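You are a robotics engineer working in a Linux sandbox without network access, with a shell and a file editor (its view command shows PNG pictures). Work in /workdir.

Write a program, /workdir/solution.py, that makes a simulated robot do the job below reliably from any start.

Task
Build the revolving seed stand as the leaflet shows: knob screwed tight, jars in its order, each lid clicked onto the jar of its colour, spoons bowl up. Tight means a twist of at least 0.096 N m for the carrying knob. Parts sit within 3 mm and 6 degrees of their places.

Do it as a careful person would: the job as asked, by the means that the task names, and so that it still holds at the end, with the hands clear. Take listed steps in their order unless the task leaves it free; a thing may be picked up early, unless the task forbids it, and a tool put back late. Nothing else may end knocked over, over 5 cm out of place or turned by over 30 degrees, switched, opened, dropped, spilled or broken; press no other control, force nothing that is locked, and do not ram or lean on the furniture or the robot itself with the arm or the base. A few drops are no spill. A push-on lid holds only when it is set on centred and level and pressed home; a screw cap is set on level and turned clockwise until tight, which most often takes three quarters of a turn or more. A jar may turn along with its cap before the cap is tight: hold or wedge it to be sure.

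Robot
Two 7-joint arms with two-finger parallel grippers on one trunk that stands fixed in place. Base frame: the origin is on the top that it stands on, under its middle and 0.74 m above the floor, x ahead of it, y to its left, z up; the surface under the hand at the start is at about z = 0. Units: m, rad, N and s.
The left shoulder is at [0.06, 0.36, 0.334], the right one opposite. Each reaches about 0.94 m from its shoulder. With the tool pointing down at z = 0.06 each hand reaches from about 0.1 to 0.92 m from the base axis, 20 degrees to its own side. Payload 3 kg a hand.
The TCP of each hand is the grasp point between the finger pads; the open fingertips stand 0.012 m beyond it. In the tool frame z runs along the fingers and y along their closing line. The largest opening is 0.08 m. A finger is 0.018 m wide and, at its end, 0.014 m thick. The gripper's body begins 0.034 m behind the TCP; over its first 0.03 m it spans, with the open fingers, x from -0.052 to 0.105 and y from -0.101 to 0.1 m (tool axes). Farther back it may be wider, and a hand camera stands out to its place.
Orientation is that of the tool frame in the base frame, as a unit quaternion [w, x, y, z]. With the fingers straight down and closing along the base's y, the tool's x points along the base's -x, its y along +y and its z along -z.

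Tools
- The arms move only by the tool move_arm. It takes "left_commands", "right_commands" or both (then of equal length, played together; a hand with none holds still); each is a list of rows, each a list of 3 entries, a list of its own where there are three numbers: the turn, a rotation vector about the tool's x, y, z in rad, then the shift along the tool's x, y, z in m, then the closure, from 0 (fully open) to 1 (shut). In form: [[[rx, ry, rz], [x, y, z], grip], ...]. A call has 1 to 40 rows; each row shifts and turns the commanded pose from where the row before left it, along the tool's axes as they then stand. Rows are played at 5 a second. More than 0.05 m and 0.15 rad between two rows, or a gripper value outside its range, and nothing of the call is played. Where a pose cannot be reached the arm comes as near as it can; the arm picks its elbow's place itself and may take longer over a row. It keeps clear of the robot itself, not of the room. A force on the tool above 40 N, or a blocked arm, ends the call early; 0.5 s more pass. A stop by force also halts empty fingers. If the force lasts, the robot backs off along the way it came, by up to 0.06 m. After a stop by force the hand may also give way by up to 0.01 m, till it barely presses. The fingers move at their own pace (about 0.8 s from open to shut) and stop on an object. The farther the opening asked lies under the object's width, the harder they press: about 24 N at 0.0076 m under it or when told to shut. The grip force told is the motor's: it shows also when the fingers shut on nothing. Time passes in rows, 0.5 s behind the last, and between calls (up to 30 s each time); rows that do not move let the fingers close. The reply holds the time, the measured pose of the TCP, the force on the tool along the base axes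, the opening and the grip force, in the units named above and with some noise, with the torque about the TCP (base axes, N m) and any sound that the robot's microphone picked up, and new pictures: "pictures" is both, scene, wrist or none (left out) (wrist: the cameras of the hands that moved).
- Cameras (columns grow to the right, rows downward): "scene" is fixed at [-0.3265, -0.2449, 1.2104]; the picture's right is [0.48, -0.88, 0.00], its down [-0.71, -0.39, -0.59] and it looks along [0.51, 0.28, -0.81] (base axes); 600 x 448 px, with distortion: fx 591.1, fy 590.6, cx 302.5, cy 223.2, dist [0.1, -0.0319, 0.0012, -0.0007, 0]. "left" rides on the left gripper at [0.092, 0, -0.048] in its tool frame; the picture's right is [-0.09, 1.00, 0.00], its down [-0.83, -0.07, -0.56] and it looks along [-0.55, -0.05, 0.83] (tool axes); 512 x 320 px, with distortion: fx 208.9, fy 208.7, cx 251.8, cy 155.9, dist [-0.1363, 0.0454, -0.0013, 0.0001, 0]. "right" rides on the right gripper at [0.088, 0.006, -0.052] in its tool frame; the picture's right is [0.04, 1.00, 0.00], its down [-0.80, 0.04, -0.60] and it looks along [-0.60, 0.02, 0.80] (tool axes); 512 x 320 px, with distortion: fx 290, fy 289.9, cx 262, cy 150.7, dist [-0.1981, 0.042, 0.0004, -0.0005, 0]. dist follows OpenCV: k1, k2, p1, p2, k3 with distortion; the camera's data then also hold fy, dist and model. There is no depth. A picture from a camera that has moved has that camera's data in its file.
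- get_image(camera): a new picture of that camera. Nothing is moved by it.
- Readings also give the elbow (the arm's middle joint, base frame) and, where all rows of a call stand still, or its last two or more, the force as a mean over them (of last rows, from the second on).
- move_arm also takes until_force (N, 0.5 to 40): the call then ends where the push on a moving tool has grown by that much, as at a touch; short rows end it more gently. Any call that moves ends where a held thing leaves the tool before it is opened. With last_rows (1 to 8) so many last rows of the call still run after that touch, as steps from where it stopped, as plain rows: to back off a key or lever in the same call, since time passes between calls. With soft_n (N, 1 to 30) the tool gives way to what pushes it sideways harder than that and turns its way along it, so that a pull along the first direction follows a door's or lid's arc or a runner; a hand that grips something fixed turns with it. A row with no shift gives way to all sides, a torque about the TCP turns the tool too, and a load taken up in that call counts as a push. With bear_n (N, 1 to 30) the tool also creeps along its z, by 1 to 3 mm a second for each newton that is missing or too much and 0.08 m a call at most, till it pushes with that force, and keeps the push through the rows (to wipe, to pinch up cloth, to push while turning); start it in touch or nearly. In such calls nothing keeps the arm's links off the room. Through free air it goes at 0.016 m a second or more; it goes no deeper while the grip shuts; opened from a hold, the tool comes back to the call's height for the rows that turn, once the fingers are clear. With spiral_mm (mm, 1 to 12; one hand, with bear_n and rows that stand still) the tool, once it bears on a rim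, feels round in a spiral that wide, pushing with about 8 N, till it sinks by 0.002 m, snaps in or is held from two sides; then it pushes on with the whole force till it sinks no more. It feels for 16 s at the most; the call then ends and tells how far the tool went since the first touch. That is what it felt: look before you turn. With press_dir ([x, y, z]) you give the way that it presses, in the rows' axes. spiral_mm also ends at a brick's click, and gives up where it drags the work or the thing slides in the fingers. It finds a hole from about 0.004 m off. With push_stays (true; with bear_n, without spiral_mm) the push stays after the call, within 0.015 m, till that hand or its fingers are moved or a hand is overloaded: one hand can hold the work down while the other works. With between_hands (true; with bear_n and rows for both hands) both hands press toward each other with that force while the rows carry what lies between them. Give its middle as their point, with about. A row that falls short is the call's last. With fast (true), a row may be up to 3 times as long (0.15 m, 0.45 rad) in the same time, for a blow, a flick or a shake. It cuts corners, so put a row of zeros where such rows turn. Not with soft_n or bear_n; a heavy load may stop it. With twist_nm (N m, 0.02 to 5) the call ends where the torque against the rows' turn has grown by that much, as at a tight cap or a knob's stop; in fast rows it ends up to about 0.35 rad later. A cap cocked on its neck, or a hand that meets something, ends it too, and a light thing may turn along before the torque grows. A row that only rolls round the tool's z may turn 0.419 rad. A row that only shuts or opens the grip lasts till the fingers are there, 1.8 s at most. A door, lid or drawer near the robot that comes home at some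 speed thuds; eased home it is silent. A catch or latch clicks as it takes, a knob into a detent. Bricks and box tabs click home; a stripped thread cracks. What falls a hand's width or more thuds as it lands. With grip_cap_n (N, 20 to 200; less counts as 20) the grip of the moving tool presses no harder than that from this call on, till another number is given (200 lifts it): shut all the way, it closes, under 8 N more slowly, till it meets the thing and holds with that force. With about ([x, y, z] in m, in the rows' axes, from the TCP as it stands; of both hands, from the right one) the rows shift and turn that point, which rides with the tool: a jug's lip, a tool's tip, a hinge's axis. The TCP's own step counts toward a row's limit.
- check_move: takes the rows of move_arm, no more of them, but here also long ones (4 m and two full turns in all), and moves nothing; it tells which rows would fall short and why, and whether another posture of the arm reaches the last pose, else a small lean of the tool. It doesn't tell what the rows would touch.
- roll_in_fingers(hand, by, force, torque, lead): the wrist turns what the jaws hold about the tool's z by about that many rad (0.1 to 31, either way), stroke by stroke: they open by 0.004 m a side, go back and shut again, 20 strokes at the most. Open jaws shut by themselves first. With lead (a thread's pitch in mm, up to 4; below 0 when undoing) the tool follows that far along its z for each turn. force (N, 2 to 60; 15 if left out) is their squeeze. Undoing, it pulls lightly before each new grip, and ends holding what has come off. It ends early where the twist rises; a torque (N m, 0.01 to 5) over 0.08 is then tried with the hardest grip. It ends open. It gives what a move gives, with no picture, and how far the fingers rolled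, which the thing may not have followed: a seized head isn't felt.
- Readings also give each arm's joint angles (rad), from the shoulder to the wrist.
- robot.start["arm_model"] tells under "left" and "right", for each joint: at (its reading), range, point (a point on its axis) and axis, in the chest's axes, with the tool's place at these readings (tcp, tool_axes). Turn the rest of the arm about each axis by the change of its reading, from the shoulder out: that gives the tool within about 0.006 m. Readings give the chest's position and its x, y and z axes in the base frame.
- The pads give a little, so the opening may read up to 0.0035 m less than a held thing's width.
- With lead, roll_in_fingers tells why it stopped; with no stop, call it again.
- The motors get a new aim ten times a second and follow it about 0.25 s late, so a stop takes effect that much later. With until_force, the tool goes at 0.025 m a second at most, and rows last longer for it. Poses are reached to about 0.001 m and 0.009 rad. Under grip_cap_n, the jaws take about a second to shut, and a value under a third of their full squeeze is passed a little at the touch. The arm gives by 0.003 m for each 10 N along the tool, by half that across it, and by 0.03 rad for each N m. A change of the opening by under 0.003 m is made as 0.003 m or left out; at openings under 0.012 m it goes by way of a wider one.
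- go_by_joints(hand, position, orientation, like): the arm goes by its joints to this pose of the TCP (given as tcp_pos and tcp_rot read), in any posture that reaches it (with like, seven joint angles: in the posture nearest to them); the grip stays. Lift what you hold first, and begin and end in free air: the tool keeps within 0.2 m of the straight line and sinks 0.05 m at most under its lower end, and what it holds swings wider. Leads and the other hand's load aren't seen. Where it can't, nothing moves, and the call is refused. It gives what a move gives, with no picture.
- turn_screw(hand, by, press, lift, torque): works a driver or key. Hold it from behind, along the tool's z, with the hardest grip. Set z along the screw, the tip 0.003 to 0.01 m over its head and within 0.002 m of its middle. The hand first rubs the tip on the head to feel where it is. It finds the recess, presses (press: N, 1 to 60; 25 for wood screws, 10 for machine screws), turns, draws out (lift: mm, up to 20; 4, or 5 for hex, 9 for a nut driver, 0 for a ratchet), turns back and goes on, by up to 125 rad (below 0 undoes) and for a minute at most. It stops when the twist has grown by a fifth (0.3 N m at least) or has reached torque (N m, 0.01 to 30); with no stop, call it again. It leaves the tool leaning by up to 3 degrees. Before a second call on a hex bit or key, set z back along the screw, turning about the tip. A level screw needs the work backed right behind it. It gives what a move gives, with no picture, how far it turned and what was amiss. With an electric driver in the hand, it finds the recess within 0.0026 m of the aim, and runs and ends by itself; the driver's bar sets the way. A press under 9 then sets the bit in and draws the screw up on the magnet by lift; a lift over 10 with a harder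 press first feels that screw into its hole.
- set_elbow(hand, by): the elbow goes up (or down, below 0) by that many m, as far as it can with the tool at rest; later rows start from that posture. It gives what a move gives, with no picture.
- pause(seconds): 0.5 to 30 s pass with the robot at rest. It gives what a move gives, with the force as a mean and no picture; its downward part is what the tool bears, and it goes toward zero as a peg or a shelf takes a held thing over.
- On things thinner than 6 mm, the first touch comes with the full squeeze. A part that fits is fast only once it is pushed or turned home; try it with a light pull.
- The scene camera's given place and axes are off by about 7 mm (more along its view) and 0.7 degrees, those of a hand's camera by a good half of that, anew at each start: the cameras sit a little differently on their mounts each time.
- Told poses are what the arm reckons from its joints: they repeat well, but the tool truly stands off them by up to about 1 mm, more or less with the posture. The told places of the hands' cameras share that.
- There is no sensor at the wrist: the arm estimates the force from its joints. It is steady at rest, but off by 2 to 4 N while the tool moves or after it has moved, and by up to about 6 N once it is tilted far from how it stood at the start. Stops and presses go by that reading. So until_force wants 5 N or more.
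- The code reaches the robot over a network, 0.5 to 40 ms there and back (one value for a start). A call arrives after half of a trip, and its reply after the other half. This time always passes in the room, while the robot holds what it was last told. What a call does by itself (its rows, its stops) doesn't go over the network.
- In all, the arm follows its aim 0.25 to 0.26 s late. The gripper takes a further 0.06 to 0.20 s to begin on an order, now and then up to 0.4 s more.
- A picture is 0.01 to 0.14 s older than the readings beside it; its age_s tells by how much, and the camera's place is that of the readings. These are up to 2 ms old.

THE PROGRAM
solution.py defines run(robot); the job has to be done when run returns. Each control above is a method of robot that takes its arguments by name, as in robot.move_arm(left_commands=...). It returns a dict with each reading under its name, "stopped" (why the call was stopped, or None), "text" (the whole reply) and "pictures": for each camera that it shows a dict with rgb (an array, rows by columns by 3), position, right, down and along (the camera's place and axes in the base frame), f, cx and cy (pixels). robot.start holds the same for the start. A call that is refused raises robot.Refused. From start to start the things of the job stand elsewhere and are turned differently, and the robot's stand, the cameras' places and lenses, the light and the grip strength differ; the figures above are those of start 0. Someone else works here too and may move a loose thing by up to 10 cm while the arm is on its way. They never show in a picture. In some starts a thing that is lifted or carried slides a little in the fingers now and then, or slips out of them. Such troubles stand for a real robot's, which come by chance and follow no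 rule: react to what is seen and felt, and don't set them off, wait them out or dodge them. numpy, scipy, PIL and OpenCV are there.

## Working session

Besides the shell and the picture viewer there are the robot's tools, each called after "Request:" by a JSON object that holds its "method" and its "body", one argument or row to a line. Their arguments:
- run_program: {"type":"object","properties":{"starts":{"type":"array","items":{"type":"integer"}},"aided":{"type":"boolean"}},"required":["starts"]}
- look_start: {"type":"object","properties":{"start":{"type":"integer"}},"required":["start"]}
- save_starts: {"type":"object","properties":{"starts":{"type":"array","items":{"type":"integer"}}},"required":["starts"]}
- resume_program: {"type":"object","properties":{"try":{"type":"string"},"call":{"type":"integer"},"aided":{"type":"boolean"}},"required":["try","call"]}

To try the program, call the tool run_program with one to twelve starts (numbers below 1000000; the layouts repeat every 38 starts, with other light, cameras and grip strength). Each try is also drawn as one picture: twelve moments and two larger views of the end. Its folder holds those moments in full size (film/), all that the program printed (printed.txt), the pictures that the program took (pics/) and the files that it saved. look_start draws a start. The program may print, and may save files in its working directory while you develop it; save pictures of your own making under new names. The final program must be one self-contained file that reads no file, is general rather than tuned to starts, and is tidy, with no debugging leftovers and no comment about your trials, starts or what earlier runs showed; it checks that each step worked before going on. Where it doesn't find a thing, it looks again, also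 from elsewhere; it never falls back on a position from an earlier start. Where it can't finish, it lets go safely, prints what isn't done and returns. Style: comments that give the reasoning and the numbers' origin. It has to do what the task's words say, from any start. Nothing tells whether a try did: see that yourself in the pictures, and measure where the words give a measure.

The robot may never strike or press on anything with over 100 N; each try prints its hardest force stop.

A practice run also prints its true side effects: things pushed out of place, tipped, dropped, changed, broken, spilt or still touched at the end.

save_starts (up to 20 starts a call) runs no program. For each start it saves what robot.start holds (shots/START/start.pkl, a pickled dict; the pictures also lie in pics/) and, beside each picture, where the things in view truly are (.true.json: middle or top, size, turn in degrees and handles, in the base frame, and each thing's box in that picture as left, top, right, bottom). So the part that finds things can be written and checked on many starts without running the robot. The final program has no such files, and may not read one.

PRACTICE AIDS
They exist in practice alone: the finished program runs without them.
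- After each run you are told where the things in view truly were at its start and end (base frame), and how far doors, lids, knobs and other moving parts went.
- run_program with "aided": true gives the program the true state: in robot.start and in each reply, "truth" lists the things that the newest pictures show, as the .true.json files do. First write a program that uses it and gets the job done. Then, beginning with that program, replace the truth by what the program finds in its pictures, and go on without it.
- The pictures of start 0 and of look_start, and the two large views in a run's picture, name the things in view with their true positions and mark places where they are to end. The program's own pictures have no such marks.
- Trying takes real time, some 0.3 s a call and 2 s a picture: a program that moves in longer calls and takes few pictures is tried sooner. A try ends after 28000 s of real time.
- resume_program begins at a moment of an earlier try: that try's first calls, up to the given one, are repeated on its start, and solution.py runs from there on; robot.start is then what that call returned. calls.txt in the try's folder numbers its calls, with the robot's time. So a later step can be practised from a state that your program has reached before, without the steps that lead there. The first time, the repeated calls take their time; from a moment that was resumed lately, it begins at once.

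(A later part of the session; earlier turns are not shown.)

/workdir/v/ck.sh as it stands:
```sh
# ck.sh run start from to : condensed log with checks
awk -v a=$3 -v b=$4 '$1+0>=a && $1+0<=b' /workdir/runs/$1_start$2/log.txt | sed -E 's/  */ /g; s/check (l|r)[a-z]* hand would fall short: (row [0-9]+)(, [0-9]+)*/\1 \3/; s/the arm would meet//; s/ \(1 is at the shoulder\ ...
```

Request:
{"method": "run_program", "body": {
  "starts": [32,35,8,9,10,11,14,16,17,18],
  "aided": true
}}

```text
start 32: the program ran to its end; ended at 2324 s after 3047 calls; force stops 2, the hardest at 42 N; side effects: none; picture: runs/045_start32/film.png
truly, at the start (base frame, m): iron stand foot middle [0.365, 0.084, 0.039], turned -107.0 degrees; thrust bearing middle [0.067, -0.09, -0.002], turned -172.0 degrees; turning dish middle [0.295, 0.423, 0.002], turned -106.0 degrees; spacer sleeve middle [0.215, 0.149, 0.001], turned 178.0 degrees; jar plate middle [0.475, 0.209, 0.003], turned 147.0 degrees; green seed jar middle [0.469, 0.044, 0.024], turned -25.0 degrees; yellow seed jar middle [0.259, -0.286, 0.024], turned 143.0 degrees; pink seed jar middle [0.282, 0.185, 0.024], turned 27.0 degrees; seed spoon middle [0.266, -0.038, 0.052], turned -117.0 degrees; seed spoon middle [0.241, -0.083, 0.052], turned -145.0 degrees; seed spoon middle [0.222, -0.128, 0.052], turned -117.0 degrees; carrying knob middle [0.112, 0.086, 0.007], turned 84.0 degrees; green jar lid middle [0.335, -0.167, -0.001], turned -134.0 degrees; yellow jar lid middle [-0.047, -0.082, -0.001], turned -127.0 degrees; pink jar lid middle [0.18, 0.191, -0.001], turned 28.0 degrees; leaflet middle [0.576, -0.066, 0.126], turned -121.0 degrees
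truly, at the end (base frame, m): iron stand foot middle [0.366, 0.083, 0.039], turned -108.0 degrees; turning dish middle [0.366, 0.083, 0.028], turned -62.0 degrees; jar plate middle [0.366, 0.083, 0.062], turned 124.0 degrees; green seed jar middle [0.404, 0.065, 0.054], turned -55.0 degrees; yellow seed jar middle [0.363, 0.126, 0.054], turned -147.0 degrees; pink seed jar middle [0.331, 0.059, 0.054], turned -103.0 degrees; seed spoon middle [0.317, 0.107, 0.074], turned 157.0 degrees; seed spoon middle [0.369, 0.03, 0.074], turned 106.0 degrees; seed spoon middle [0.41, 0.114, 0.074], turned 43.0 degrees; carrying knob middle [0.366, 0.083, 0.102], turned -12.0 degrees; green jar lid middle [0.404, 0.065, 0.083], turned -165.0 degrees; yellow jar lid middle [0.363, 0.126, 0.083], turned 16.0 degrees; pink jar lid middle [0.331, 0.059, 0.083], turned 170.0 degrees; steel canister lid middle [0.339, -0.519, 0.093], turned 162.0 degrees; steel canister middle [0.338, -0.52, 0.046], turned 162.0 degrees
The stand is built. 5

start 35: the program ran to its end; ended at 1517 s after 1917 calls; force stops 0; side effects: none; picture: runs/045_start35/film.png
truly, at the start (base frame, m): iron stand foot middle [0.33, -0.024, 0.046], turned -44.0 degrees; thrust bearing middle [0.265, 0.167, 0.005], turned 165.0 degrees; turning dish middle [0.467, 0.144, 0.009], turned -96.0 degrees; spacer sleeve middle [0.201, 0.12, 0.008], turned -72.0 degrees; jar plate middle [0.41, 0.37, 0.01], turned 94.0 degrees; green seed jar middle [0.235, -0.341, 0.031], turned 71.0 degrees; yellow seed jar middle [0.134, -0.238, 0.031], turned -133.0 degrees; pink seed jar middle [0.468, -0.007, 0.031], turned -69.0 degrees; seed spoon middle [0.451, -0.169, 0.059], turned -103.0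 degrees; seed spoon middle [0.44, -0.217, 0.059], turned -103.0 degrees; seed spoon middle [0.429, -0.266, 0.059], turned -103.0 degrees; carrying knob middle [0.124, 0.241, 0.014], turned 40.0 degrees; green jar lid middle [0.332, -0.232, 0.006], turned -173.0 degrees; yellow jar lid middle [0.077, 0.142, 0.006], turned -15.0 degrees; pink jar lid middle [0.039, -0.236, 0.006], turned 3.0 degrees; steel canister lid middle [0.564, -0.554, 0.1], turned -180.0 degrees
truly, at the end (base frame, m): turning dish middle [0.33, -0.024, 0.035], turned -172.0 degrees; jar plate middle [0.33, -0.024, 0.069], turned 50.0 degrees; green seed jar middle [0.322, -0.067, 0.061], turned -76.0 degrees; yellow seed jar middle [0.371, -0.011, 0.061], turned -165.0 degrees; pink seed jar middle [0.298, 0.004, 0.061], turned 94.0 degrees; seed spoon middle [0.279, -0.044, 0.081], turned -159.0 degrees; seed spoon middle [0.372, -0.06, 0.081], turned -47.0 degrees; seed spoon middle [0.339, 0.029, 0.081], turned -90.0 degrees; carrying knob middle [0.33, -0.024, 0.109], turned 8.0 degrees; green jar lid middle [0.322, -0.067, 0.09], turned 92.0 degrees; yellow jar lid middle [0.371, -0.011, 0.09], turned -37.0 degrees; pink jar lid middle [0.298, 0.004, 0.09], turned 1.0 degrees; steel canister lid middle [0.564, -0.554, 0.1], turned -180.0 degrees
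The stand is built. 1

start 8: the program ran to its end; ended at 2559 s after 2489 calls; force stops 11, the hardest at 135 N; side effects: none; picture: runs/045_start8/film.png
truly, at the start (base frame, m): iron stand foot middle [0.345, 0.078, 0.036], turned -169.0 degrees; thrust bearing middle [0.42, -0.099, -0.004], turned -135.0 degrees; turning dish middle [0.468, 0.271, 0.0], turned 95.0 degrees; spacer sleeve middle [0.217, 0.114, -0.002], turned -55.0 degrees; jar plate middle [0.277, 0.343, 0.001], turned -80.0 degrees; yellow seed jar middle [0.16, -0.002, 0.022], turned -129.0 degrees; pink seed jar middle [0.284, -0.306, 0.022], turned 90.0 degrees; seed spoon middle [0.446, -0.211, 0.05], turned -101.0 degrees; seed spoon middle [0.437, -0.26, 0.05], turned -120.0 degrees; seed spoon middle [0.428, -0.309, 0.05], turned -101.0 degrees; carrying knob middle [0.25, -0.067, 0.005], turned 164.0 degrees; green jar lid middle [0.333, -0.165, -0.003], turned 125.0 degrees; pink jar lid middle [0.516, -0.274, -0.003], turned -60.0 degrees; steel canister lid middle [0.638, -0.521, 0.091], turned -173.0 degrees; steel canister middle [0.638, -0.522, 0.044], turned -173.0 degrees; leaflet middle [0.652, 0.011, 0.123], turned -95.0 degrees
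truly, at the end (base frame, m): turning dish middle [0.406, 0.002, 0.026], turned -130.0 degrees; jar plate middle [0.407, 0.002, 0.06], turned 173.0 degrees; green seed jar middle [0.401, -0.041, 0.052], turned -37.0 degrees; yellow seed jar middle [0.446, 0.018, 0.052], turned 104.0 degrees; pink seed jar middle [0.372, 0.027, 0.052], turned -119.0 degrees; seed spoon middle [0.45, -0.031, 0.072], turned -29.0 degrees; seed spoon middle [0.357, -0.018, 0.072], turned 23.0 degrees; seed spoon middle [0.414, 0.055, 0.072], turned -90.0 degrees; carrying knob middle [0.406, 0.002, 0.1], turned 12.0 degrees; green jar lid middle [0.401, -0.041, 0.081], turned 19.0 degrees; yellow jar lid middle [0.446, 0.018, 0.081], turned -102.0 degrees; pink jar lid middle [0.372, 0.027, 0.081], turned -123.0 degrees
The stand is built. 15

start 9: the program ran to its end; ended at 3803 s after 4050 calls; force stops 0; side effects: none; picture: runs/045_start9/film.png
truly, at the start (base frame, m): iron stand foot middle [0.343, -0.115, 0.043], turned -100.0 degrees; thrust bearing middle [0.067, -0.076, 0.003], turned -32.0 degrees; turning dish middle [0.362, 0.38, 0.007], turned -113.0 degrees; spacer sleeve middle [0.301, -0.363, 0.005], turned -58.0 degrees; jar plate middle [0.322, 0.071, 0.008], turned 77.0 degrees; green seed jar middle [0.183, -0.091, 0.029], turned 75.0 degrees; yellow seed jar middle [0.217, -0.223, 0.029], turned -104.0 degrees; pink seed jar middle [0.397, -0.463, 0.029], turned -111.0 degrees; seed spoon middle [0.434, -0.277, 0.057], turned -92.0 degrees; seed spoon middle [0.433, -0.323, 0.056], turned -49.0 degrees; seed spoon middle [0.431, -0.377, 0.057], turned -92.0 degrees; carrying knob middle [0.328, -0.22, 0.012], turned -12.0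 degrees; green jar lid middle [0.487, 0.092, 0.004], turned 142.0 degrees; yellow jar lid middle [0.458, -0.145, 0.004], turned -74.0 degrees; pink jar lid middle [0.24, -0.124, 0.004], turned 51.0 degrees; leaflet middle [0.63, -0.101, 0.13], turned -97.0 degrees
truly, at the end (base frame, m): turning dish middle [0.348, -0.118, 0.033], turned -38.0 degrees; jar plate middle [0.348, -0.118, 0.067], turned 87.0 degrees; green seed jar middle [0.371, -0.082, 0.059], turned 116.0 degrees; yellow seed jar middle [0.305, -0.116, 0.059], turned 101.0 degrees; pink seed jar middle [0.368, -0.156, 0.059], turned -127.0 degrees; seed spoon middle [0.401, -0.12, 0.079], turned -9.0 degrees; seed spoon middle [0.324, -0.069, 0.079], turned 116.0 degrees; seed spoon middle [0.319, -0.163, 0.079], turned 65.0 degrees; carrying knob middle [0.348, -0.118, 0.107], turned 5.0 degrees; green jar lid middle [0.371, -0.082, 0.088], turned -15.0 degrees; yellow jar lid middle [0.305, -0.116, 0.088], turned -65.0 degrees; pink jar lid middle [0.368, -0.156, 0.088], turned -147.0 degrees; steel canister lid middle [0.589, -0.618, 0.098], turned 158.0 degrees
The stand is built. 14

start 10: the program ran to its end; ended at 2097 s after 2093 calls; force stops 11, the hardest at 88 N; side effects: none; picture: runs/045_start10/film.png
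truly, at the start (base frame, m): iron stand foot middle [0.409, 0.069, 0.043], turned 179.0 degrees; thrust bearing middle [0.315, 0.127, 0.003], turned 18.0 degrees; turning dish middle [0.237, 0.428, 0.007], turned -86.0 degrees; spacer sleeve middle [0.113, 0.045, 0.005], turned -96.0 degrees; jar plate middle [0.484, 0.254, 0.008], turned 42.0 degrees; green seed jar middle [0.15, -0.166, 0.029], turned 92.0 degrees; yellow seed jar middle [0.281, -0.172, 0.029], turned 126.0 degrees; pink seed jar middle [0.323, -0.022, 0.029], turned 145.0 degrees; seed spoon middle [0.486, -0.094, 0.057], turned -104.0 degrees; seed spoon middle [0.474, -0.143, 0.057], turned -104.0 degrees; seed spoon middle [0.461, -0.19, 0.057], turned -113.0 degrees; carrying knob middle [0.385, -0.088, 0.012], turned -103.0 degrees; green jar lid middle [0.143, 0.171, 0.004], turned -171.0 degrees; yellow jar lid middle [0.227, -0.343, 0.004], turned 37.0 degrees; pink jar lid middle [0.6, 0.322, 0.004], turned 55.0 degrees; steel canister lid middle [0.625, -0.452, 0.098], turned -170.0 degrees
truly, at the end (base frame, m): iron stand foot middle [0.407, 0.161, 0.043], turned 179.0 degrees; turning dish middle [0.408, 0.16, 0.033], turned -56.0 degrees; jar plate middle [0.408, 0.161, 0.067], turned -68.0 degrees; green seed jar middle [0.401, 0.119, 0.059], turned -7.0 degrees; yellow seed jar middle [0.489, 0.084, 0.019], turned 124.0 degrees; pink seed jar middle [0.374, 0.188, 0.059], turned 86.0 degrees; carrying knob middle [0.407, 0.161, 0.107], turned -122.0 degrees; green jar lid middle [0.143, 0.171, 0.004], turned -171.0 degrees; pink jar lid middle [0.6, 0.322, 0.004], turned 55.0 degrees
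Not done: yellow jar, green lid, pink lid, yellow lid, spoon 1, spoon  16

start 11: the program ran to its end; ended at 1649 s after 1738 calls; force stops 0; side effects: none; picture: runs/045_start11/film.png
truly, at the start (base frame, m): iron stand foot middle [0.33, 0.19, 0.036], turned -84.0 degrees; thrust bearing middle [0.279, 0.037, -0.004], turned 34.0 degrees; turning dish middle [0.298, 0.669, 0.0], turned -103.0 degrees; spacer sleeve middle [0.166, 0.081, -0.002], turned 139.0 degrees; jar plate middle [0.324, 0.431, 0.001], turned -25.0 degrees; green seed jar middle [0.112, -0.15, 0.022], turned 146.0 degrees; yellow seed jar middle [0.53, -0.117, 0.022], turned -19.0 degrees; pink seed jar middle [0.261, -0.025, 0.022], turned 155.0 degrees; seed spoon middle [0.389, 0.031, 0.05], turned -89.0 degrees; seed spoon middle [0.39, -0.019, 0.05], turned -89.0 degrees; seed spoon middle [0.391, -0.069, 0.05], turned -89.0 degrees; carrying knob middle [0.441, 0.108, 0.005], turned -176.0 degrees; yellow jar lid middle [0.181, 0.212, -0.003], turned 161.0 degrees; pink jar lid middle [0.196, 0.283, -0.003], turned -19.0 degrees; steel canister lid middle [0.608, -0.342, 0.091], turned -165.0 degrees; leaflet middle [0.601, 0.138, 0.123], turned -95.0 degrees
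truly, at the end (base frame, m): seed spoon middle [0.338, 0.243, 0.072], turned -93.0 degrees; seed spoon middle [0.374, 0.157, 0.072], turned 149.0 degrees; pink jar lid middle [0.297, 0.215, 0.081], turned -175.0 degrees
The stand is built. 1

start 14: the program ran to its end; ended at 2020 s after 1944 calls; force stops 8, the hardest at 86 N; side effects: none; picture: runs/045_start14/film.png
truly, at the start (base frame, m): iron stand foot middle [0.313, 0.12, 0.036], turned -61.0 degrees; thrust bearing middle [0.444, 0.056, -0.004], turned 135.0 degrees; turning dish middle [0.114, 0.533, 0.0], turned -91.0 degrees; spacer sleeve middle [0.224, 0.301, -0.002], turned -82.0 degrees; jar plate middle [0.39, 0.334, 0.001], turned 109.0 degrees; green seed jar middle [0.338, -0.135, 0.022], turned -126.0 degrees; pink seed jar middle [0.33, -0.052, 0.022], turned 45.0 degrees; seed spoon middle [0.46, -0.024, 0.05], turned -81.0 degrees; seed spoon middle [0.468, -0.073, 0.05], turned -81.0 degrees; seed spoon middle [0.476, -0.123, 0.05], turned -81.0 degrees; carrying knob middle [0.215, 0.375, 0.005], turned 23.0 degrees; yellow jar lid middle [0.461, 0.464, -0.003], turned 48.0 degrees; pink jar lid middle [0.382, -0.256, -0.003], turned -41.0 degrees; leaflet middle [0.637, 0.131, 0.123], turned -95.0 degrees; spoon block middle [0.466, -0.073, 0.007], turned -81.0 degrees
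truly, at the end (base frame, m): iron stand foot middle [0.332, 0.103, 0.036], turned -65.0 degrees; turning dish middle [0.332, 0.104, 0.026], turned -114.0 degrees; jar plate middle [0.331, 0.104, 0.06], turned 110.0 degrees; green seed jar middle [0.364, 0.077, 0.052], turned -112.0 degrees; yellow seed jar middle [0.338, 0.146, 0.052], turned 166.0 degrees; pink seed jar middle [0.291, 0.09, 0.052], turned -73.0 degrees; seed spoon middle [0.323, 0.05, 0.072], turned -106.0 degrees; seed spoon middle [0.289, 0.138, 0.072], turned 121.0 degrees; seed spoon middle [0.382, 0.122, 0.072], turned 36.0 degrees; carrying knob middle [0.332, 0.103, 0.1], turned 84.0 degrees; green jar lid middle [0.364, 0.077, 0.081], turned 125.0 degrees; yellow jar lid middle [0.338, 0.146, 0.081], turned 75.0 degrees; pink jar lid middle [0.291, 0.09, 0.081], turned -141.0 degrees
The stand is built. 10

start 16: the program ran to its end; ended at 2038 s after 2390 calls; force stops 0; side effects: none; picture: runs/045_start16/film.png
truly, at the start (base frame, m): iron stand foot middle [0.316, 0.144, 0.039], turned -5.0 degrees; thrust bearing middle [0.306, 0.031, -0.001], turned 16.0 degrees; turning dish middle [0.247, 0.494, 0.003], turned -83.0 degrees; spacer sleeve middle [0.225, 0.3, 0.001], turned 134.0 degrees; jar plate middle [0.416, 0.331, 0.004], turned 162.0 degrees; green seed jar middle [0.37, 0.003, 0.025], turned -125.0 degrees; yellow seed jar middle [0.402, -0.224, 0.025], turned -66.0 degrees; pink seed jar middle [0.471, -0.238, 0.025], turned -120.0 degrees; seed spoon middle [0.429, -0.036, 0.053], turned -35.0 degrees; seed spoon middle [0.448, -0.086, 0.053], turned -70.0 degrees; seed spoon middle [0.465, -0.133, 0.053], turned -70.0 degrees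; carrying knob middle [0.439, 0.095, 0.008], turned -17.0 degrees; green jar lid middle [0.275, -0.055, 0.0], turned 0.0 degrees; yellow jar lid middle [0.158, -0.023, 0.0], turned -180.0 degrees; pink jar lid middle [0.16, 0.139, 0.0], turned -107.0 degrees; leaflet middle [0.645, 0.102, 0.126], turned -92.0 degrees
truly, at the end (base frame, m): iron stand foot middle [0.153, 0.16, 0.044], turned 1.0 degrees; turning dish middle [0.152, 0.16, 0.034], turned -106.0 degrees; spacer sleeve middle [0.359, 0.183, 0.001], turned 23.0 degrees; jar plate middle [0.416, 0.331, 0.004], turned 162.0 degrees; green seed jar middle [0.37, 0.003, 0.025], turned -125.0 degrees; yellow seed jar middle [0.402, -0.224, 0.025], turned -66.0 degrees; pink seed jar middle [0.471, -0.238, 0.025], turned -120.0 degrees; seed spoon middle [0.429, -0.036, 0.053], turned -35.0 degrees; seed spoon middle [0.448, -0.086, 0.053], turned -70.0 degrees; seed spoon middle [0.465, -0.133, 0.053], turned -70.0 degrees; carrying knob middle [0.439, 0.095, 0.008], turned -17.0 degrees; green jar lid middle [0.275, -0.055, 0.0], turned 0.0 degrees; yellow jar lid middle [0.158, -0.023, 0.0], turned -180.0 degrees; pink jar lid middle [0.1, 0.094, 0.0], turned -100.0 degrees
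Not done: sleeve, plate, knob, green jar, pink jar, yellow jar, green  15

start 17: the program ran to its end; ended at 2372 s after 2148 calls; force stops 2, the hardest at 60 N; side effects: none; picture: runs/045_start17/film.png
truly, at the start (base frame, m): iron stand foot middle [0.362, 0.136, 0.042], turned -68.0 degrees; thrust bearing middle [0.201, 0.071, 0.001], turned 142.0 degrees; turning dish middle [0.157, 0.501, 0.005], turned -90.0 degrees; spacer sleeve middle [0.451, 0.22, 0.004], turned 106.0 degrees; jar plate middle [0.356, 0.355, 0.006], turned 54.0 degrees; green seed jar middle [0.254, 0.152, 0.027], turned -126.0 degrees; yellow seed jar middle [0.526, -0.064, 0.027], turned -3.0 degrees; pink seed jar middle [0.192, -0.194, 0.027], turned 46.0 degrees; seed spoon middle [0.456, -0.021, 0.055], turned -99.0 degrees; seed spoon middle [0.448, -0.07, 0.055], turned -95.0 degrees; seed spoon middle [0.438, -0.121, 0.055], turned -122.0 degrees; carrying knob middle [0.504, 0.235, 0.01], turned -29.0 degrees; green jar lid middle [0.326, -0.254, 0.002], turned 91.0 degrees; yellow jar lid middle [0.511, 0.093, 0.002], turned 150.0 degrees; pink jar lid middle [0.244, 0.259, 0.002], turned -53.0 degrees; steel canister lid middle [0.747, -0.322, 0.096], turned 177.0 degrees
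truly, at the end (base frame, m): turning dish middle [0.362, 0.135, 0.031], turned -100.0 degrees; jar plate middle [0.362, 0.135, 0.065], turned 82.0 degrees; green seed jar middle [0.388, 0.169, 0.057], turned -84.0 degrees; yellow seed jar middle [0.32, 0.14, 0.057], turned -177.0 degrees; pink seed jar middle [0.378, 0.096, 0.057], turned -14.0 degrees; seed spoon middle [0.416, 0.127, 0.077], turned -2.0 degrees; seed spoon middle [0.328, 0.093, 0.077], turned -125.0 degrees; seed spoon middle [0.343, 0.185, 0.077], turned 127.0 degrees; carrying knob middle [0.362, 0.135, 0.105], turned 71.0 degrees; green jar lid middle [0.388, 0.169, 0.087], turned -149.0 degrees; yellow jar lid middle [0.32, 0.14, 0.087], turned -74.0 degrees; pink jar lid middle [0.378, 0.096, 0.087], turned -109.0 degrees
The stand is built. 8

start 18: the program ran to its end; ended at 3161 s after 3061 calls; force stops 0; side effects: none; picture: runs/045_start18/film.png
truly, at the start (base frame, m): iron stand foot middle [0.28, -0.172, 0.036], turned 60.0 degrees; thrust bearing middle [0.607, -0.391, -0.004], turned -76.0 degrees; turning dish middle [0.175, 0.19, 0.0], turned 19.0 degrees; spacer sleeve middle [0.202, 0.027, -0.002], turned 2.0 degrees; jar plate middle [0.45, 0.067, 0.001], turned -67.0 degrees; green seed jar middle [0.302, -0.397, 0.022], turned -115.0 degrees; yellow seed jar middle [0.418, -0.093, 0.022], turned -91.0 degrees; pink seed jar middle [0.194, -0.344, 0.022], turned 82.0 degrees; seed spoon middle [0.45, -0.261, 0.05], turned -89.0 degrees; seed spoon middle [0.435, -0.299, 0.05], turned -90.0 degrees; seed spoon middle [0.451, -0.361, 0.05], turned -89.0 degrees; carrying knob middle [0.335, -0.029, 0.005], turned 145.0 degrees; green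 jar lid middle [0.359, -0.33, -0.003], turned -83.0 degrees; yellow jar lid middle [0.552, -0.255, -0.003], turned 153.0 degrees; pink jar lid middle [0.437, -0.447, -0.003], turned 49.0 degrees; leaflet middle [0.689, -0.089, 0.123], turned -84.0 degrees
truly, at the end (base frame, m): turning dish middle [0.24, -0.211, 0.026], turned 94.0 degrees; jar plate middle [0.24, -0.211, 0.06], turned -115.0 degrees; green seed jar middle [0.278, -0.229, 0.052], turned -92.0 degrees; yellow seed jar middle [0.237, -0.168, 0.052], turned 28.0 degrees; pink seed jar middle [0.204, -0.235, 0.052], turned -113.0 degrees; seed spoon middle [0.285, -0.181, 0.072], turned 27.0 degrees; seed spoon middle [0.244, -0.265, 0.072], turned 30.0 degrees; seed spoon middle [0.192, -0.189, 0.072], turned 152.0 degrees; carrying knob middle [0.24, -0.211, 0.1], turned -54.0 degrees; green jar lid middle [0.278, -0.229, 0.081], turned 100.0 degrees; yellow jar lid middle [0.237, -0.168, 0.081], turned 91.0 degrees; pink jar lid middle [0.204, -0.235, 0.081], turned -85.0 degrees
The stand is built. 12
```

```bash
cd /workdir; cat > v/sb.sh <<'E'
# setbacks only
grep -E ' ! |cpu' /workdir/runs/$1_start$2/log.txt | grep -v go_by | sed -E 's/  */ /g; s/ the / /g' | cut -c1-${W:-120}
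E
for s in 8 10 14 17; do echo "-- $s"; W=90 sh v/sb.sh 045 $s | sed 's/ score.*//'; grep 'its limit' runs/045_start$s/log.txt | sed -E 's/  */ /g' | cut -c1-150 | head -4; done
```

```text
-- 8
 165 180.0 ! drive_home bearing isn't home
 212 235.8 ! take right arm stopped in row 3 (right hand): force on tool passed its limit 
 263 307.6 ! take right arm stopped in row 10 (right hand): force on tool passed its limit
 307 362.6 ! take right arm stopped in row 5 (right hand): force on tool passed its limit 
 351 417.3 ! take right arm stopped in row 4 (right hand): force on tool passed its limit 
 395 472.6 ! take right arm stopped in row 5 (right hand): force on tool passed its limit 
 442 527.1 ! take right arm stopped in row 2 (right hand): force on tool passed its limit 
 512 637.7 ! take left arm stopped in row 28 (left hand): force on tool passed its limit a
 554 686.8 ! take right arm stopped in row 5 (right hand): force on tool passed its limit 
 601 740.5 ! take right arm stopped in row 2 (right hand): force on tool passed its limit 
 648 794.6 ! take right arm stopped in row 10 (right hand): force on tool passed its limit
 699 860.3 ! take left arm stopped in row 10 (left hand): force on tool passed its limit a
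1674 1809.5 ! approach yellow jar slipped out of fingers
1806 1910.7 ! set_down yellow jar slipped out of fingers
2342 2358.6 ! drive_home spoon 2 isn't home
2489 2558.7 < cpu 367
 212 235.8 . r 10 [338.7 33.2 93.5] F [ 3. 1. -1.] M 0.16 w 45.5 0.0 stopped in row 3 (right hand): the force on the tool passed its limit at 63 N (th
 212 235.8 ! take the right arm stopped in row 3 (right hand): the force on the tool passed its limit at 63 N (the readings are from after the stop) s
 212 235.8 PRINT Setback: the right arm stopped in row 3 (right hand): the force on the tool passed its limit at 63 N (the readings are from after the
 263 307.6 . r 10 [391.8 78.3 93.7] F [3. 0. 0.] M 0.11 w 45.5 0.1 stopped in row 10 (right hand): the force on the tool passed its limit at 40 N (the
-- 10
 446 371.5 ! approach plate slipped out of fingers
1218 1087.1 ! approach pink jar slipped out of fingers
1272 1160.4 ! see_tumbled right arm stopped in row 3 (right hand): force on tool passed it
1431 1321.9 ! approach yellow jar slipped out of fingers
1553 1408.1 ! take fingers missed yellow jar
1596 1473.2 ! see_tumbled left arm stopped in row 27 (left hand): force on tool passed its
1637 1530.7 ! see_tumbled left arm stopped in row 27 (left hand): force on tool passed its
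1678 1590.5 ! see_tumbled left arm stopped in row 27 (left hand): force on tool passed its
1800 1685.2 ! take fingers missed yellow jar
1843 1744.8 ! see_tumbled left arm stopped in row 27 (left hand): force on tool passed its
1884 1802.8 ! see_tumbled left arm stopped in row 27 (left hand): force on tool passed its
1925 1862.9 ! see_tumbled left arm stopped in row 27 (left hand): force on tool passed its
1966 1922.4 ! see_tumbled left arm stopped in row 27 (left hand): force on tool passed its
2007 1977.7 ! see_tumbled left arm stopped in row 27 (left hand): force on tool passed its
2048 2031.8 ! see_tumbled left arm stopped in row 27 (left hand): force on tool passed its
2089 2091.7 ! see_tumbled left arm stopped in row 27 (left hand): force on tool passed its
2092 2097.3 < cpu 470
1272 1160.4 . r 3 [368.9 62. 151.7] F [ 0. -0. 2.] M -0.35 w 79.6 0.0 stopped in row 3 (right hand): the force on the tool passed its limit at 45 N (t
1272 1160.4 ! see_tumbled the right arm stopped in row 3 (right hand): the force on the tool passed its limit at 45 N (the readings are from after the
1272 1160.4 PRINT Setback: the right arm stopped in row 3 (right hand): the force on the tool passed its limit at 45 N (the readings are from after th
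1596 1473.2 . l 27 [435. 101.5 142.3] F [-1. 1. 0.] M -0.24 w 80.0 0.1 stopped in row 27 (left hand): the force on the tool passed its limit at 88 N (
-- 14
 168 183.6 ! drive_home bearing isn't home
 219 242.0 ! take right arm stopped in row 2 (right hand): force on tool passed its limit 
 266 299.7 ! take right arm stopped in row 2 (right hand): force on tool passed its limit 
 313 355.0 ! take right arm stopped in row 2 (right hand): force on tool passed its limit 
 354 408.4 ! take right arm stopped in row 38 (right hand): force on tool passed its limit
 395 462.9 ! take right arm stopped in row 38 (right hand): force on tool passed its limit
 442 517.6 ! take right arm stopped in row 2 (right hand): force on tool passed its limit 
 489 570.6 ! take right arm stopped in row 2 (right hand): force on tool passed its limit 
 526 616.5 ! advance no hand can go on with bearing
 564 666.5 ! take right arm stopped in row 37 (right hand): force on tool passed its limit
1944 2020.3 < cpu 259
 219 242.0 . r 13 [287.5 94.9 95.7] F [-0. 1. 4.] M -0.02 w 46.0 0.0 stopped in row 2 (right hand): the force on the tool passed its limit at 49 N (th
 219 242.0 ! take the right arm stopped in row 2 (right hand): the force on the tool passed its limit at 49 N (the readings are from after the stop) s
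 219 242.0 PRINT Setback: the right arm stopped in row 2 (right hand): the force on the tool passed its limit at 49 N (the readings are from after the
 266 299.7 . r 13 [288.3 96.3 94.2] F [ 1. -1. 2.] M -0.41 w 45.6 0.1 stopped in row 2 (right hand): the force on the tool passed its limit at 54 N (t
-- 17
1111 1118.0 ! drive_home green lid isn't home
1595 1548.0 ! inspect spoon 3 has left its place
1673 1662.3 ! inspect spoon 3 has left its place
1751 1774.5 ! inspect spoon 3 has left its place
1833 1890.0 ! inspect spoon 3 has left its place
1911 2002.4 ! inspect spoon 3 has left its place
1989 2119.6 ! inspect spoon 3 has left its place
2067 2236.5 ! inspect spoon 3 has left its place
2148 2371.8 < cpu 520
 261 349.5 . l 3 [363.7 135.8 44.1] F [ 1. -0. 0.] M -0.29 w 23.0 26.2 stopped in row 3 (left hand): the force on the tool passed its limit at 60 N (t
 263 351.8 . l 5 [363.5 135.3 44.3] F [0. 0. 2.] M 0.05 w 22.0 26.3 stopped in row 2 (left hand): the force on the tool passed its limit at 46 N (the 
```

```bash
cd /workdir && sed -i "s/rad; no clear posture.\*\/NO\/'/rad; no clear posture.*\/NO\/; s\/stopped in row.*limit at\/LIMIT\/; s\/.the readings are.*\/\/; s\/.until_force.: \/uf\/'/" v/ck.sh; sh v/ck.sh 045 8 146 212 | grep -vE ' \. pic|PRINT' | awk '$1<166 || $1>190' | grep -vE '^ *[0-9]+ [0-9.]+ [lr] ' | cut -c1-130; grep -E 'felt' runs/045_start*/log.txt | awk '!s[$1]++' | sed 's/  */ /g'; for s in 32 35 8 9 10 11 14 16 17 18; do grep -m1 'see_on_seat True.*bearing' runs/045_start$s/log.txt | sed 's/  */ /g'; done
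```

```text
 146 160.8 . r 5 [345.3 77.5 44.9] F [ 1. -6. 16.] M 0.19 w 35.5 33.1 
 147 162.4 . r 5 [345.5 77.9 41.9] F [ 3. -4. 18.] M 0.27 w 35.5 33.0 
 148 163.9 . r 5 [345.1 77.7 38.7] F [ 4. -6. 19.] M 0.56 w 35.5 33.0 
 149 165.4 . r 5 [345.4 78.1 35.6] F [ 2. -5. 17.] M 0.19 w 35.5 33.2 
 150 167.0 . r 5 [345.2 77.6 32.1] F [ 2. -6. 16.] M 0.14 w 35.5 33.5 
 151 168.5 . r 5 [345. 77.9 29.8] F [ 1. -5. 16.] M 0.26 w 35.5 33.0 
 152 170.1 . r 5 [345.2 77.8 27.6] F [ 2. -5. 17.] M 0.26 w 35.5 33.1 
 153 170.8 . r 1 [345.3 77.8 27.5] F [ 2. -6. 14.] M 0.15 w 35.5 33.2 
 153 170.8 < lower felt -3.6
 154 172.6 . r 1 [345.3 77.8 27.5] F [3. 0. 1.] M 0.15 w 44.8 0.0 
 155 174.3 . r 5 [343.3 79.1 83.5] F [ 5. -0. -2.] M 0.36 w 44.8 0.0 
 159 177.2 . r 11 [357.6 127. 128.5] F [1. 2. 0.] M 0.07 w 79.5 0.1 
 162 178.8 . r 4 [332.3 29.3 129.8] F [ 1. 0. -0.] M 0.09 w 79.5 0.1 
 165 180.0 . r 3 [345.1 77.8 129.3] F [3. 0. 1.] M 0.19 w 79.5 0.1 
 165 180.0 < see_on_seat True 0.82 bearing[344.9 78. 22.6]t3.0 err[-0.4 0.1 1. ]T2
 165 180.0 < see_stand 0.76 foot[344.5 78. 0.1]t0.1 err[-0.4 -0. 1. ]T0
 165 180.0 ! drive_home the bearing isn't home score 0.76 bearing[344.6 77.9 22.8]t3.0 err[-0.6 0.1 1.2]T2
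 193 211.4 . r 7 [ 331.6 -289.8 371.4] F [ 3. 1. -2.] M 0.0 w 20.4 0.1 
 196 212.8 . r 3 [ 322.9 -263.8 371.2] F [ 2. 0. -0.] M 0.1 w 20.4 0.1 
 199 215.0 . r 8 [ 304.3 -494.9 371. ] F [ 2. 0. -0.] M 0.12 w 20.4 0.0 
 200 215.0 < see_on_seat True 0.8 bearing[343. 78.9 22.9]t2.1 err[-2.1 0.9 1.3]T2
 200 215.0 < see_stand 0.77 foot[342.6 78.6 0.2]t0.1 err[-2.3 0.6 1.1]T0
 200 215.0 < find_all 
 202 225.2 . r 5 [ 254.1 -560.3 371.6] F [1. 2. 0.] M 0.09 w 20.4 0.1 
 204 225.2 > take === bearing right [342.7 79.6 39.5 -0.8 0.7] -> [342.8 79.1 32.8 -0.8 0.7] seat=True
 206 233.1 . r 36 [366.7 105.2 93.9] F [ 1. 1. 14.] M 0.25 w 45.9 1.0 
 209 234.7 . r 5 [318.5 55.4 94.6] F [-0. 1. 17.] M 0.3 w 45.1 0.0 
 212 235.8 . r 10 [338.7 33.2 93.5] F [ 3. 1. -1.] M 0.16 w 45.5 0.0 LIMIT 63 N 
 212 235.8 ! take the right arm LIMIT 63 N 
runs/045_start10/log.txt: 223 171.7 < lower felt -2.4
runs/045_start10/log.txt:1097 995.0 < screw felt 0.0
runs/045_start10/log.txt:1166 1049.6 < lower felt 1.5
runs/045_start10/log.txt:1374 1280.8 < lower felt 0.7
runs/045_start11/log.txt: 285 295.4 < lower felt -2.2
runs/045_start11/log.txt:1002 976.2 < lower felt 0.4
runs/045_start11/log.txt:1086 1035.9 < lower felt 0.4
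runs/045_start11/log.txt:1152 1103.6 < lower felt 0.6
runs/045_start11/log.txt:1220 1173.8 < click felt 1.3
runs/045_start11/log.txt:1398 1326.2 < click felt 0.7
runs/045_start11/log.txt:1503 1399.4 < click felt 1.0
runs/045_start11/log.txt:1569 1462.8 < lower felt 0.3
runs/045_start11/log.txt:1636 1529.6 < lower felt 0.3
runs/045_start11/log.txt:1705 1597.8 < lower felt 0.0
runs/045_start14/log.txt: 156 176.1 < lower felt -1.7
runs/045_start14/log.txt:1287 1390.2 < screw felt 0.0
runs/045_start14/log.txt:1361 1450.3 < lower felt 0.8
runs/045_start14/log.txt:1426 1511.0 < lower felt 0.1
runs/045_start14/log.txt:1496 1578.9 < lower felt 0.3
runs/045_start14/log.txt:1574 1643.4 < click felt 0.7
runs/045_start14/log.txt:1649 1711.3 < click felt 0.3
runs/045_start14/log.txt:1710 1777.4 < click felt 0.7
runs/045_start14/log.txt:1778 1838.2 < lower felt 0.9
runs/045_start14/log.txt:1848 1905.4 < lower felt 0.3
runs/045_start14/log.txt:1915 1971.3 < lower felt 0.2
runs/045_start16/log.txt: 156 182.9 < lower felt -2.6
runs/045_start17/log.txt: 185 238.0 < lower felt -2.7
runs/045_start17/log.txt:1099 1111.2 < click felt 1.3
runs/045_start17/log.txt:1166 1180.3 < click felt 0.7
runs/045_start17/log.txt:1272 1248.5 < click felt 0.2
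runs/045_start17/log.txt:1328 1318.8 < click felt 0.5
runs/045_start17/log.txt:1396 1381.7 < lower felt -0.1
runs/045_start17/log.txt:1500 1450.8 < lower felt 0.1
runs/045_start17/log.txt:1569 1517.1 < lower felt 0.8
runs/045_start17/log.txt:1647 1632.3 < lower felt 1.1
runs/045_start17/log.txt:1725 1743.9 < lower felt 0.8
runs/045_start17/log.txt:1807 1859.8 < lower felt 1.1
runs/045_start17/log.txt:1885 1971.1 < lower felt 0.8
runs/045_start17/log.txt:1963 2088.9 < lower felt 1.3
runs/045_start17/log.txt:2041 2205.4 < lower felt 0.7
runs/045_start17/log.txt:2119 2323.8 < lower felt 1.0
runs/045_start18/log.txt: 140 179.9 < lower felt -2.1
runs/045_start18/log.txt:1146 1132.9 < lower felt 0.8
runs/045_start18/log.txt:1223 1213.8 < lower felt 1.5
runs/045_start18/log.txt:1740 1842.9 < click felt -0.1
runs/045_start18/log.txt:2038 2175.2 < click felt -0.4
runs/045_start18/log.txt:2108 2251.4 < click felt 1.1
runs/045_start18/log.txt:2407 2535.8 < lower felt -0.1
runs/045_start18/log.txt:2486 2636.7 < lower felt 2.5
runs/045_start18/log.txt:2556 2708.3 < lower felt 0.6
runs/045_start18/log.txt:3024 3103.6 < lower felt 0.5
runs/045_start32/log.txt: 327 323.7 < lower felt -2.2
runs/045_start32/log.txt:2006 1238.1 < screw felt 0.0
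runs/045_start32/log.txt:2056 1294.3 < lower felt 0.4
runs/045_start32/log.txt:2110 1356.6 < lower felt 0.7
runs/045_start32/log.txt:2176 1429.9 < lower felt 1.0
runs/045_start32/log.txt:2232 1494.8 < click felt 0.8
runs/045_start32/log.txt:2437 1716.6 < click felt 1.0
runs/045_start32/log.txt:2647 1834.8 < click felt 0.9
runs/045_start32/log.txt:2729 1929.3 < lower felt 17.8
runs/045_start32/log.txt:2819 2001.2 < lower felt 0.7
runs/045_start32/log.txt:2880 2071.4 < lower felt 0.1
runs/045_start32/log.txt:2958 2187.4 < lower felt 0.6
runs/045_start32/log.txt:3020 2279.4 < lower felt 0.0
runs/045_start35/log.txt: 156 170.1 < lower felt -2.3
runs/045_start35/log.txt:1049 960.9 < lower felt 1.1
runs/045_start35/log.txt:1156 1020.1 < lower felt 0.4
runs/045_start35/log.txt:1301 1084.5 < click felt 0.2
runs/045_start35/log.txt:1553 1221.5 < click felt 1.3
runs/045_start35/log.txt:1685 1291.8 < click felt 0.7
runs/045_start35/log.txt:1751 1350.5 < lower felt -0.1
runs/045_start35/log.txt:1821 1411.3 < lower felt 0.7
runs/045_start35/log.txt:1888 1475.0 < lower felt 0.7
runs/045_start8/log.txt: 153 170.8 < lower felt -3.6
runs/045_start8/log.txt:1336 1562.0 < screw felt 0.0
runs/045_start8/log.txt:1538 1693.0 < lower felt -0.7
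runs/045_start8/log.txt:1617 1763.5 < lower felt 1.0
runs/045_start8/log.txt:1909 2014.7 < lower felt 1.7
runs/045_start8/log.txt:2059 2080.4 < click felt 0.9
runs/045_start8/log.txt:2113 2147.9 < click felt 1.1
runs/045_start8/log.txt:2188 2212.0 < click felt 0.3
runs/045_start8/log.txt:2260 2283.2 < lower felt 1.9
runs/045_start8/log.txt:2330 2351.2 < lower felt 0.3
runs/045_start8/log.txt:2394 2443.6 < lower felt 1.6
runs/045_start8/log.txt:2460 2510.4 < lower felt 0.8
runs/045_start9/log.txt: 738 656.9 < lower felt -1.5
runs/045_start9/log.txt:1250 1224.5 < screw felt 0.0
runs/045_start9/log.txt:1377 1278.8 < lower felt 1.1
runs/045_start9/log.txt:1433 1347.6 < lower felt 0.6
runs/045_start9/log.txt:1554 1411.9 < lower felt 1.2
runs/045_start9/log.txt:1622 1475.9 < click felt 0.8
runs/045_start9/log.txt:2679 2258.6 < click felt 0.1
runs/045_start9/log.txt:3022 2485.2 < click felt 1.2
runs/045_start9/log.txt:3116 2554.2 < lower felt -0.6
runs/045_start9/log.txt:3420 2943.1 < lower felt 1.3
runs/045_start9/log.txt:3940 3635.9 < lower felt 2.0
runs/045_start9/log.txt:4021 3753.6 < lower felt 1.3
 339 332.1 < see_on_seat True 0.83 bearing[365.3 84.2 18.6]t3.8 err[0.4 0.5 0.8]T177
 168 177.7 < see_on_seat True 0.77 bearing[329.9 -23.9 16.3]t1.8 err[-0.2 0.1 -0.3]T0
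 165 180.0 < see_on_seat True 0.82 bearing[344.9 78. 22.6]t3.0 err[-0.4 0.1 1. ]T2
 750 665.3 < see_on_seat True 0.74 bearing[ 343.9 -115.7 17.3]t4.3 err[-0.4 0.1 1.2]T3
 235 179.4 < see_on_seat True 0.81 bearing[409. 68.9 15.7]t1.9 err[-0.2 -1. -0.3]T0
 297 303.2 < see_on_seat True 0.79 bearing[330.7 190.2 16.2]t2.0 err[-0.5 0.3 -0.3]T0
 168 183.6 < see_on_seat True 0.8 bearing[314. 121.4 20.1]t3.8 err[ 0.7 0.4 -0.5]T1
 168 192.2 < see_on_seat True 0.81 bearing[316.9 144.2 18.1]t2.5 err[ 0.7 0.2 -0.1]T1
 197 247.0 < see_on_seat True 0.8 bearing[362.5 134.3 18.5]t1.6 err[ 0.4 -1.7 -0.1]T0
 151 188.5 < see_on_seat True 0.79 bearing[ 280.3 -171.1 17.4]t1.0 err[0.3 0.9 0.5]T1
```

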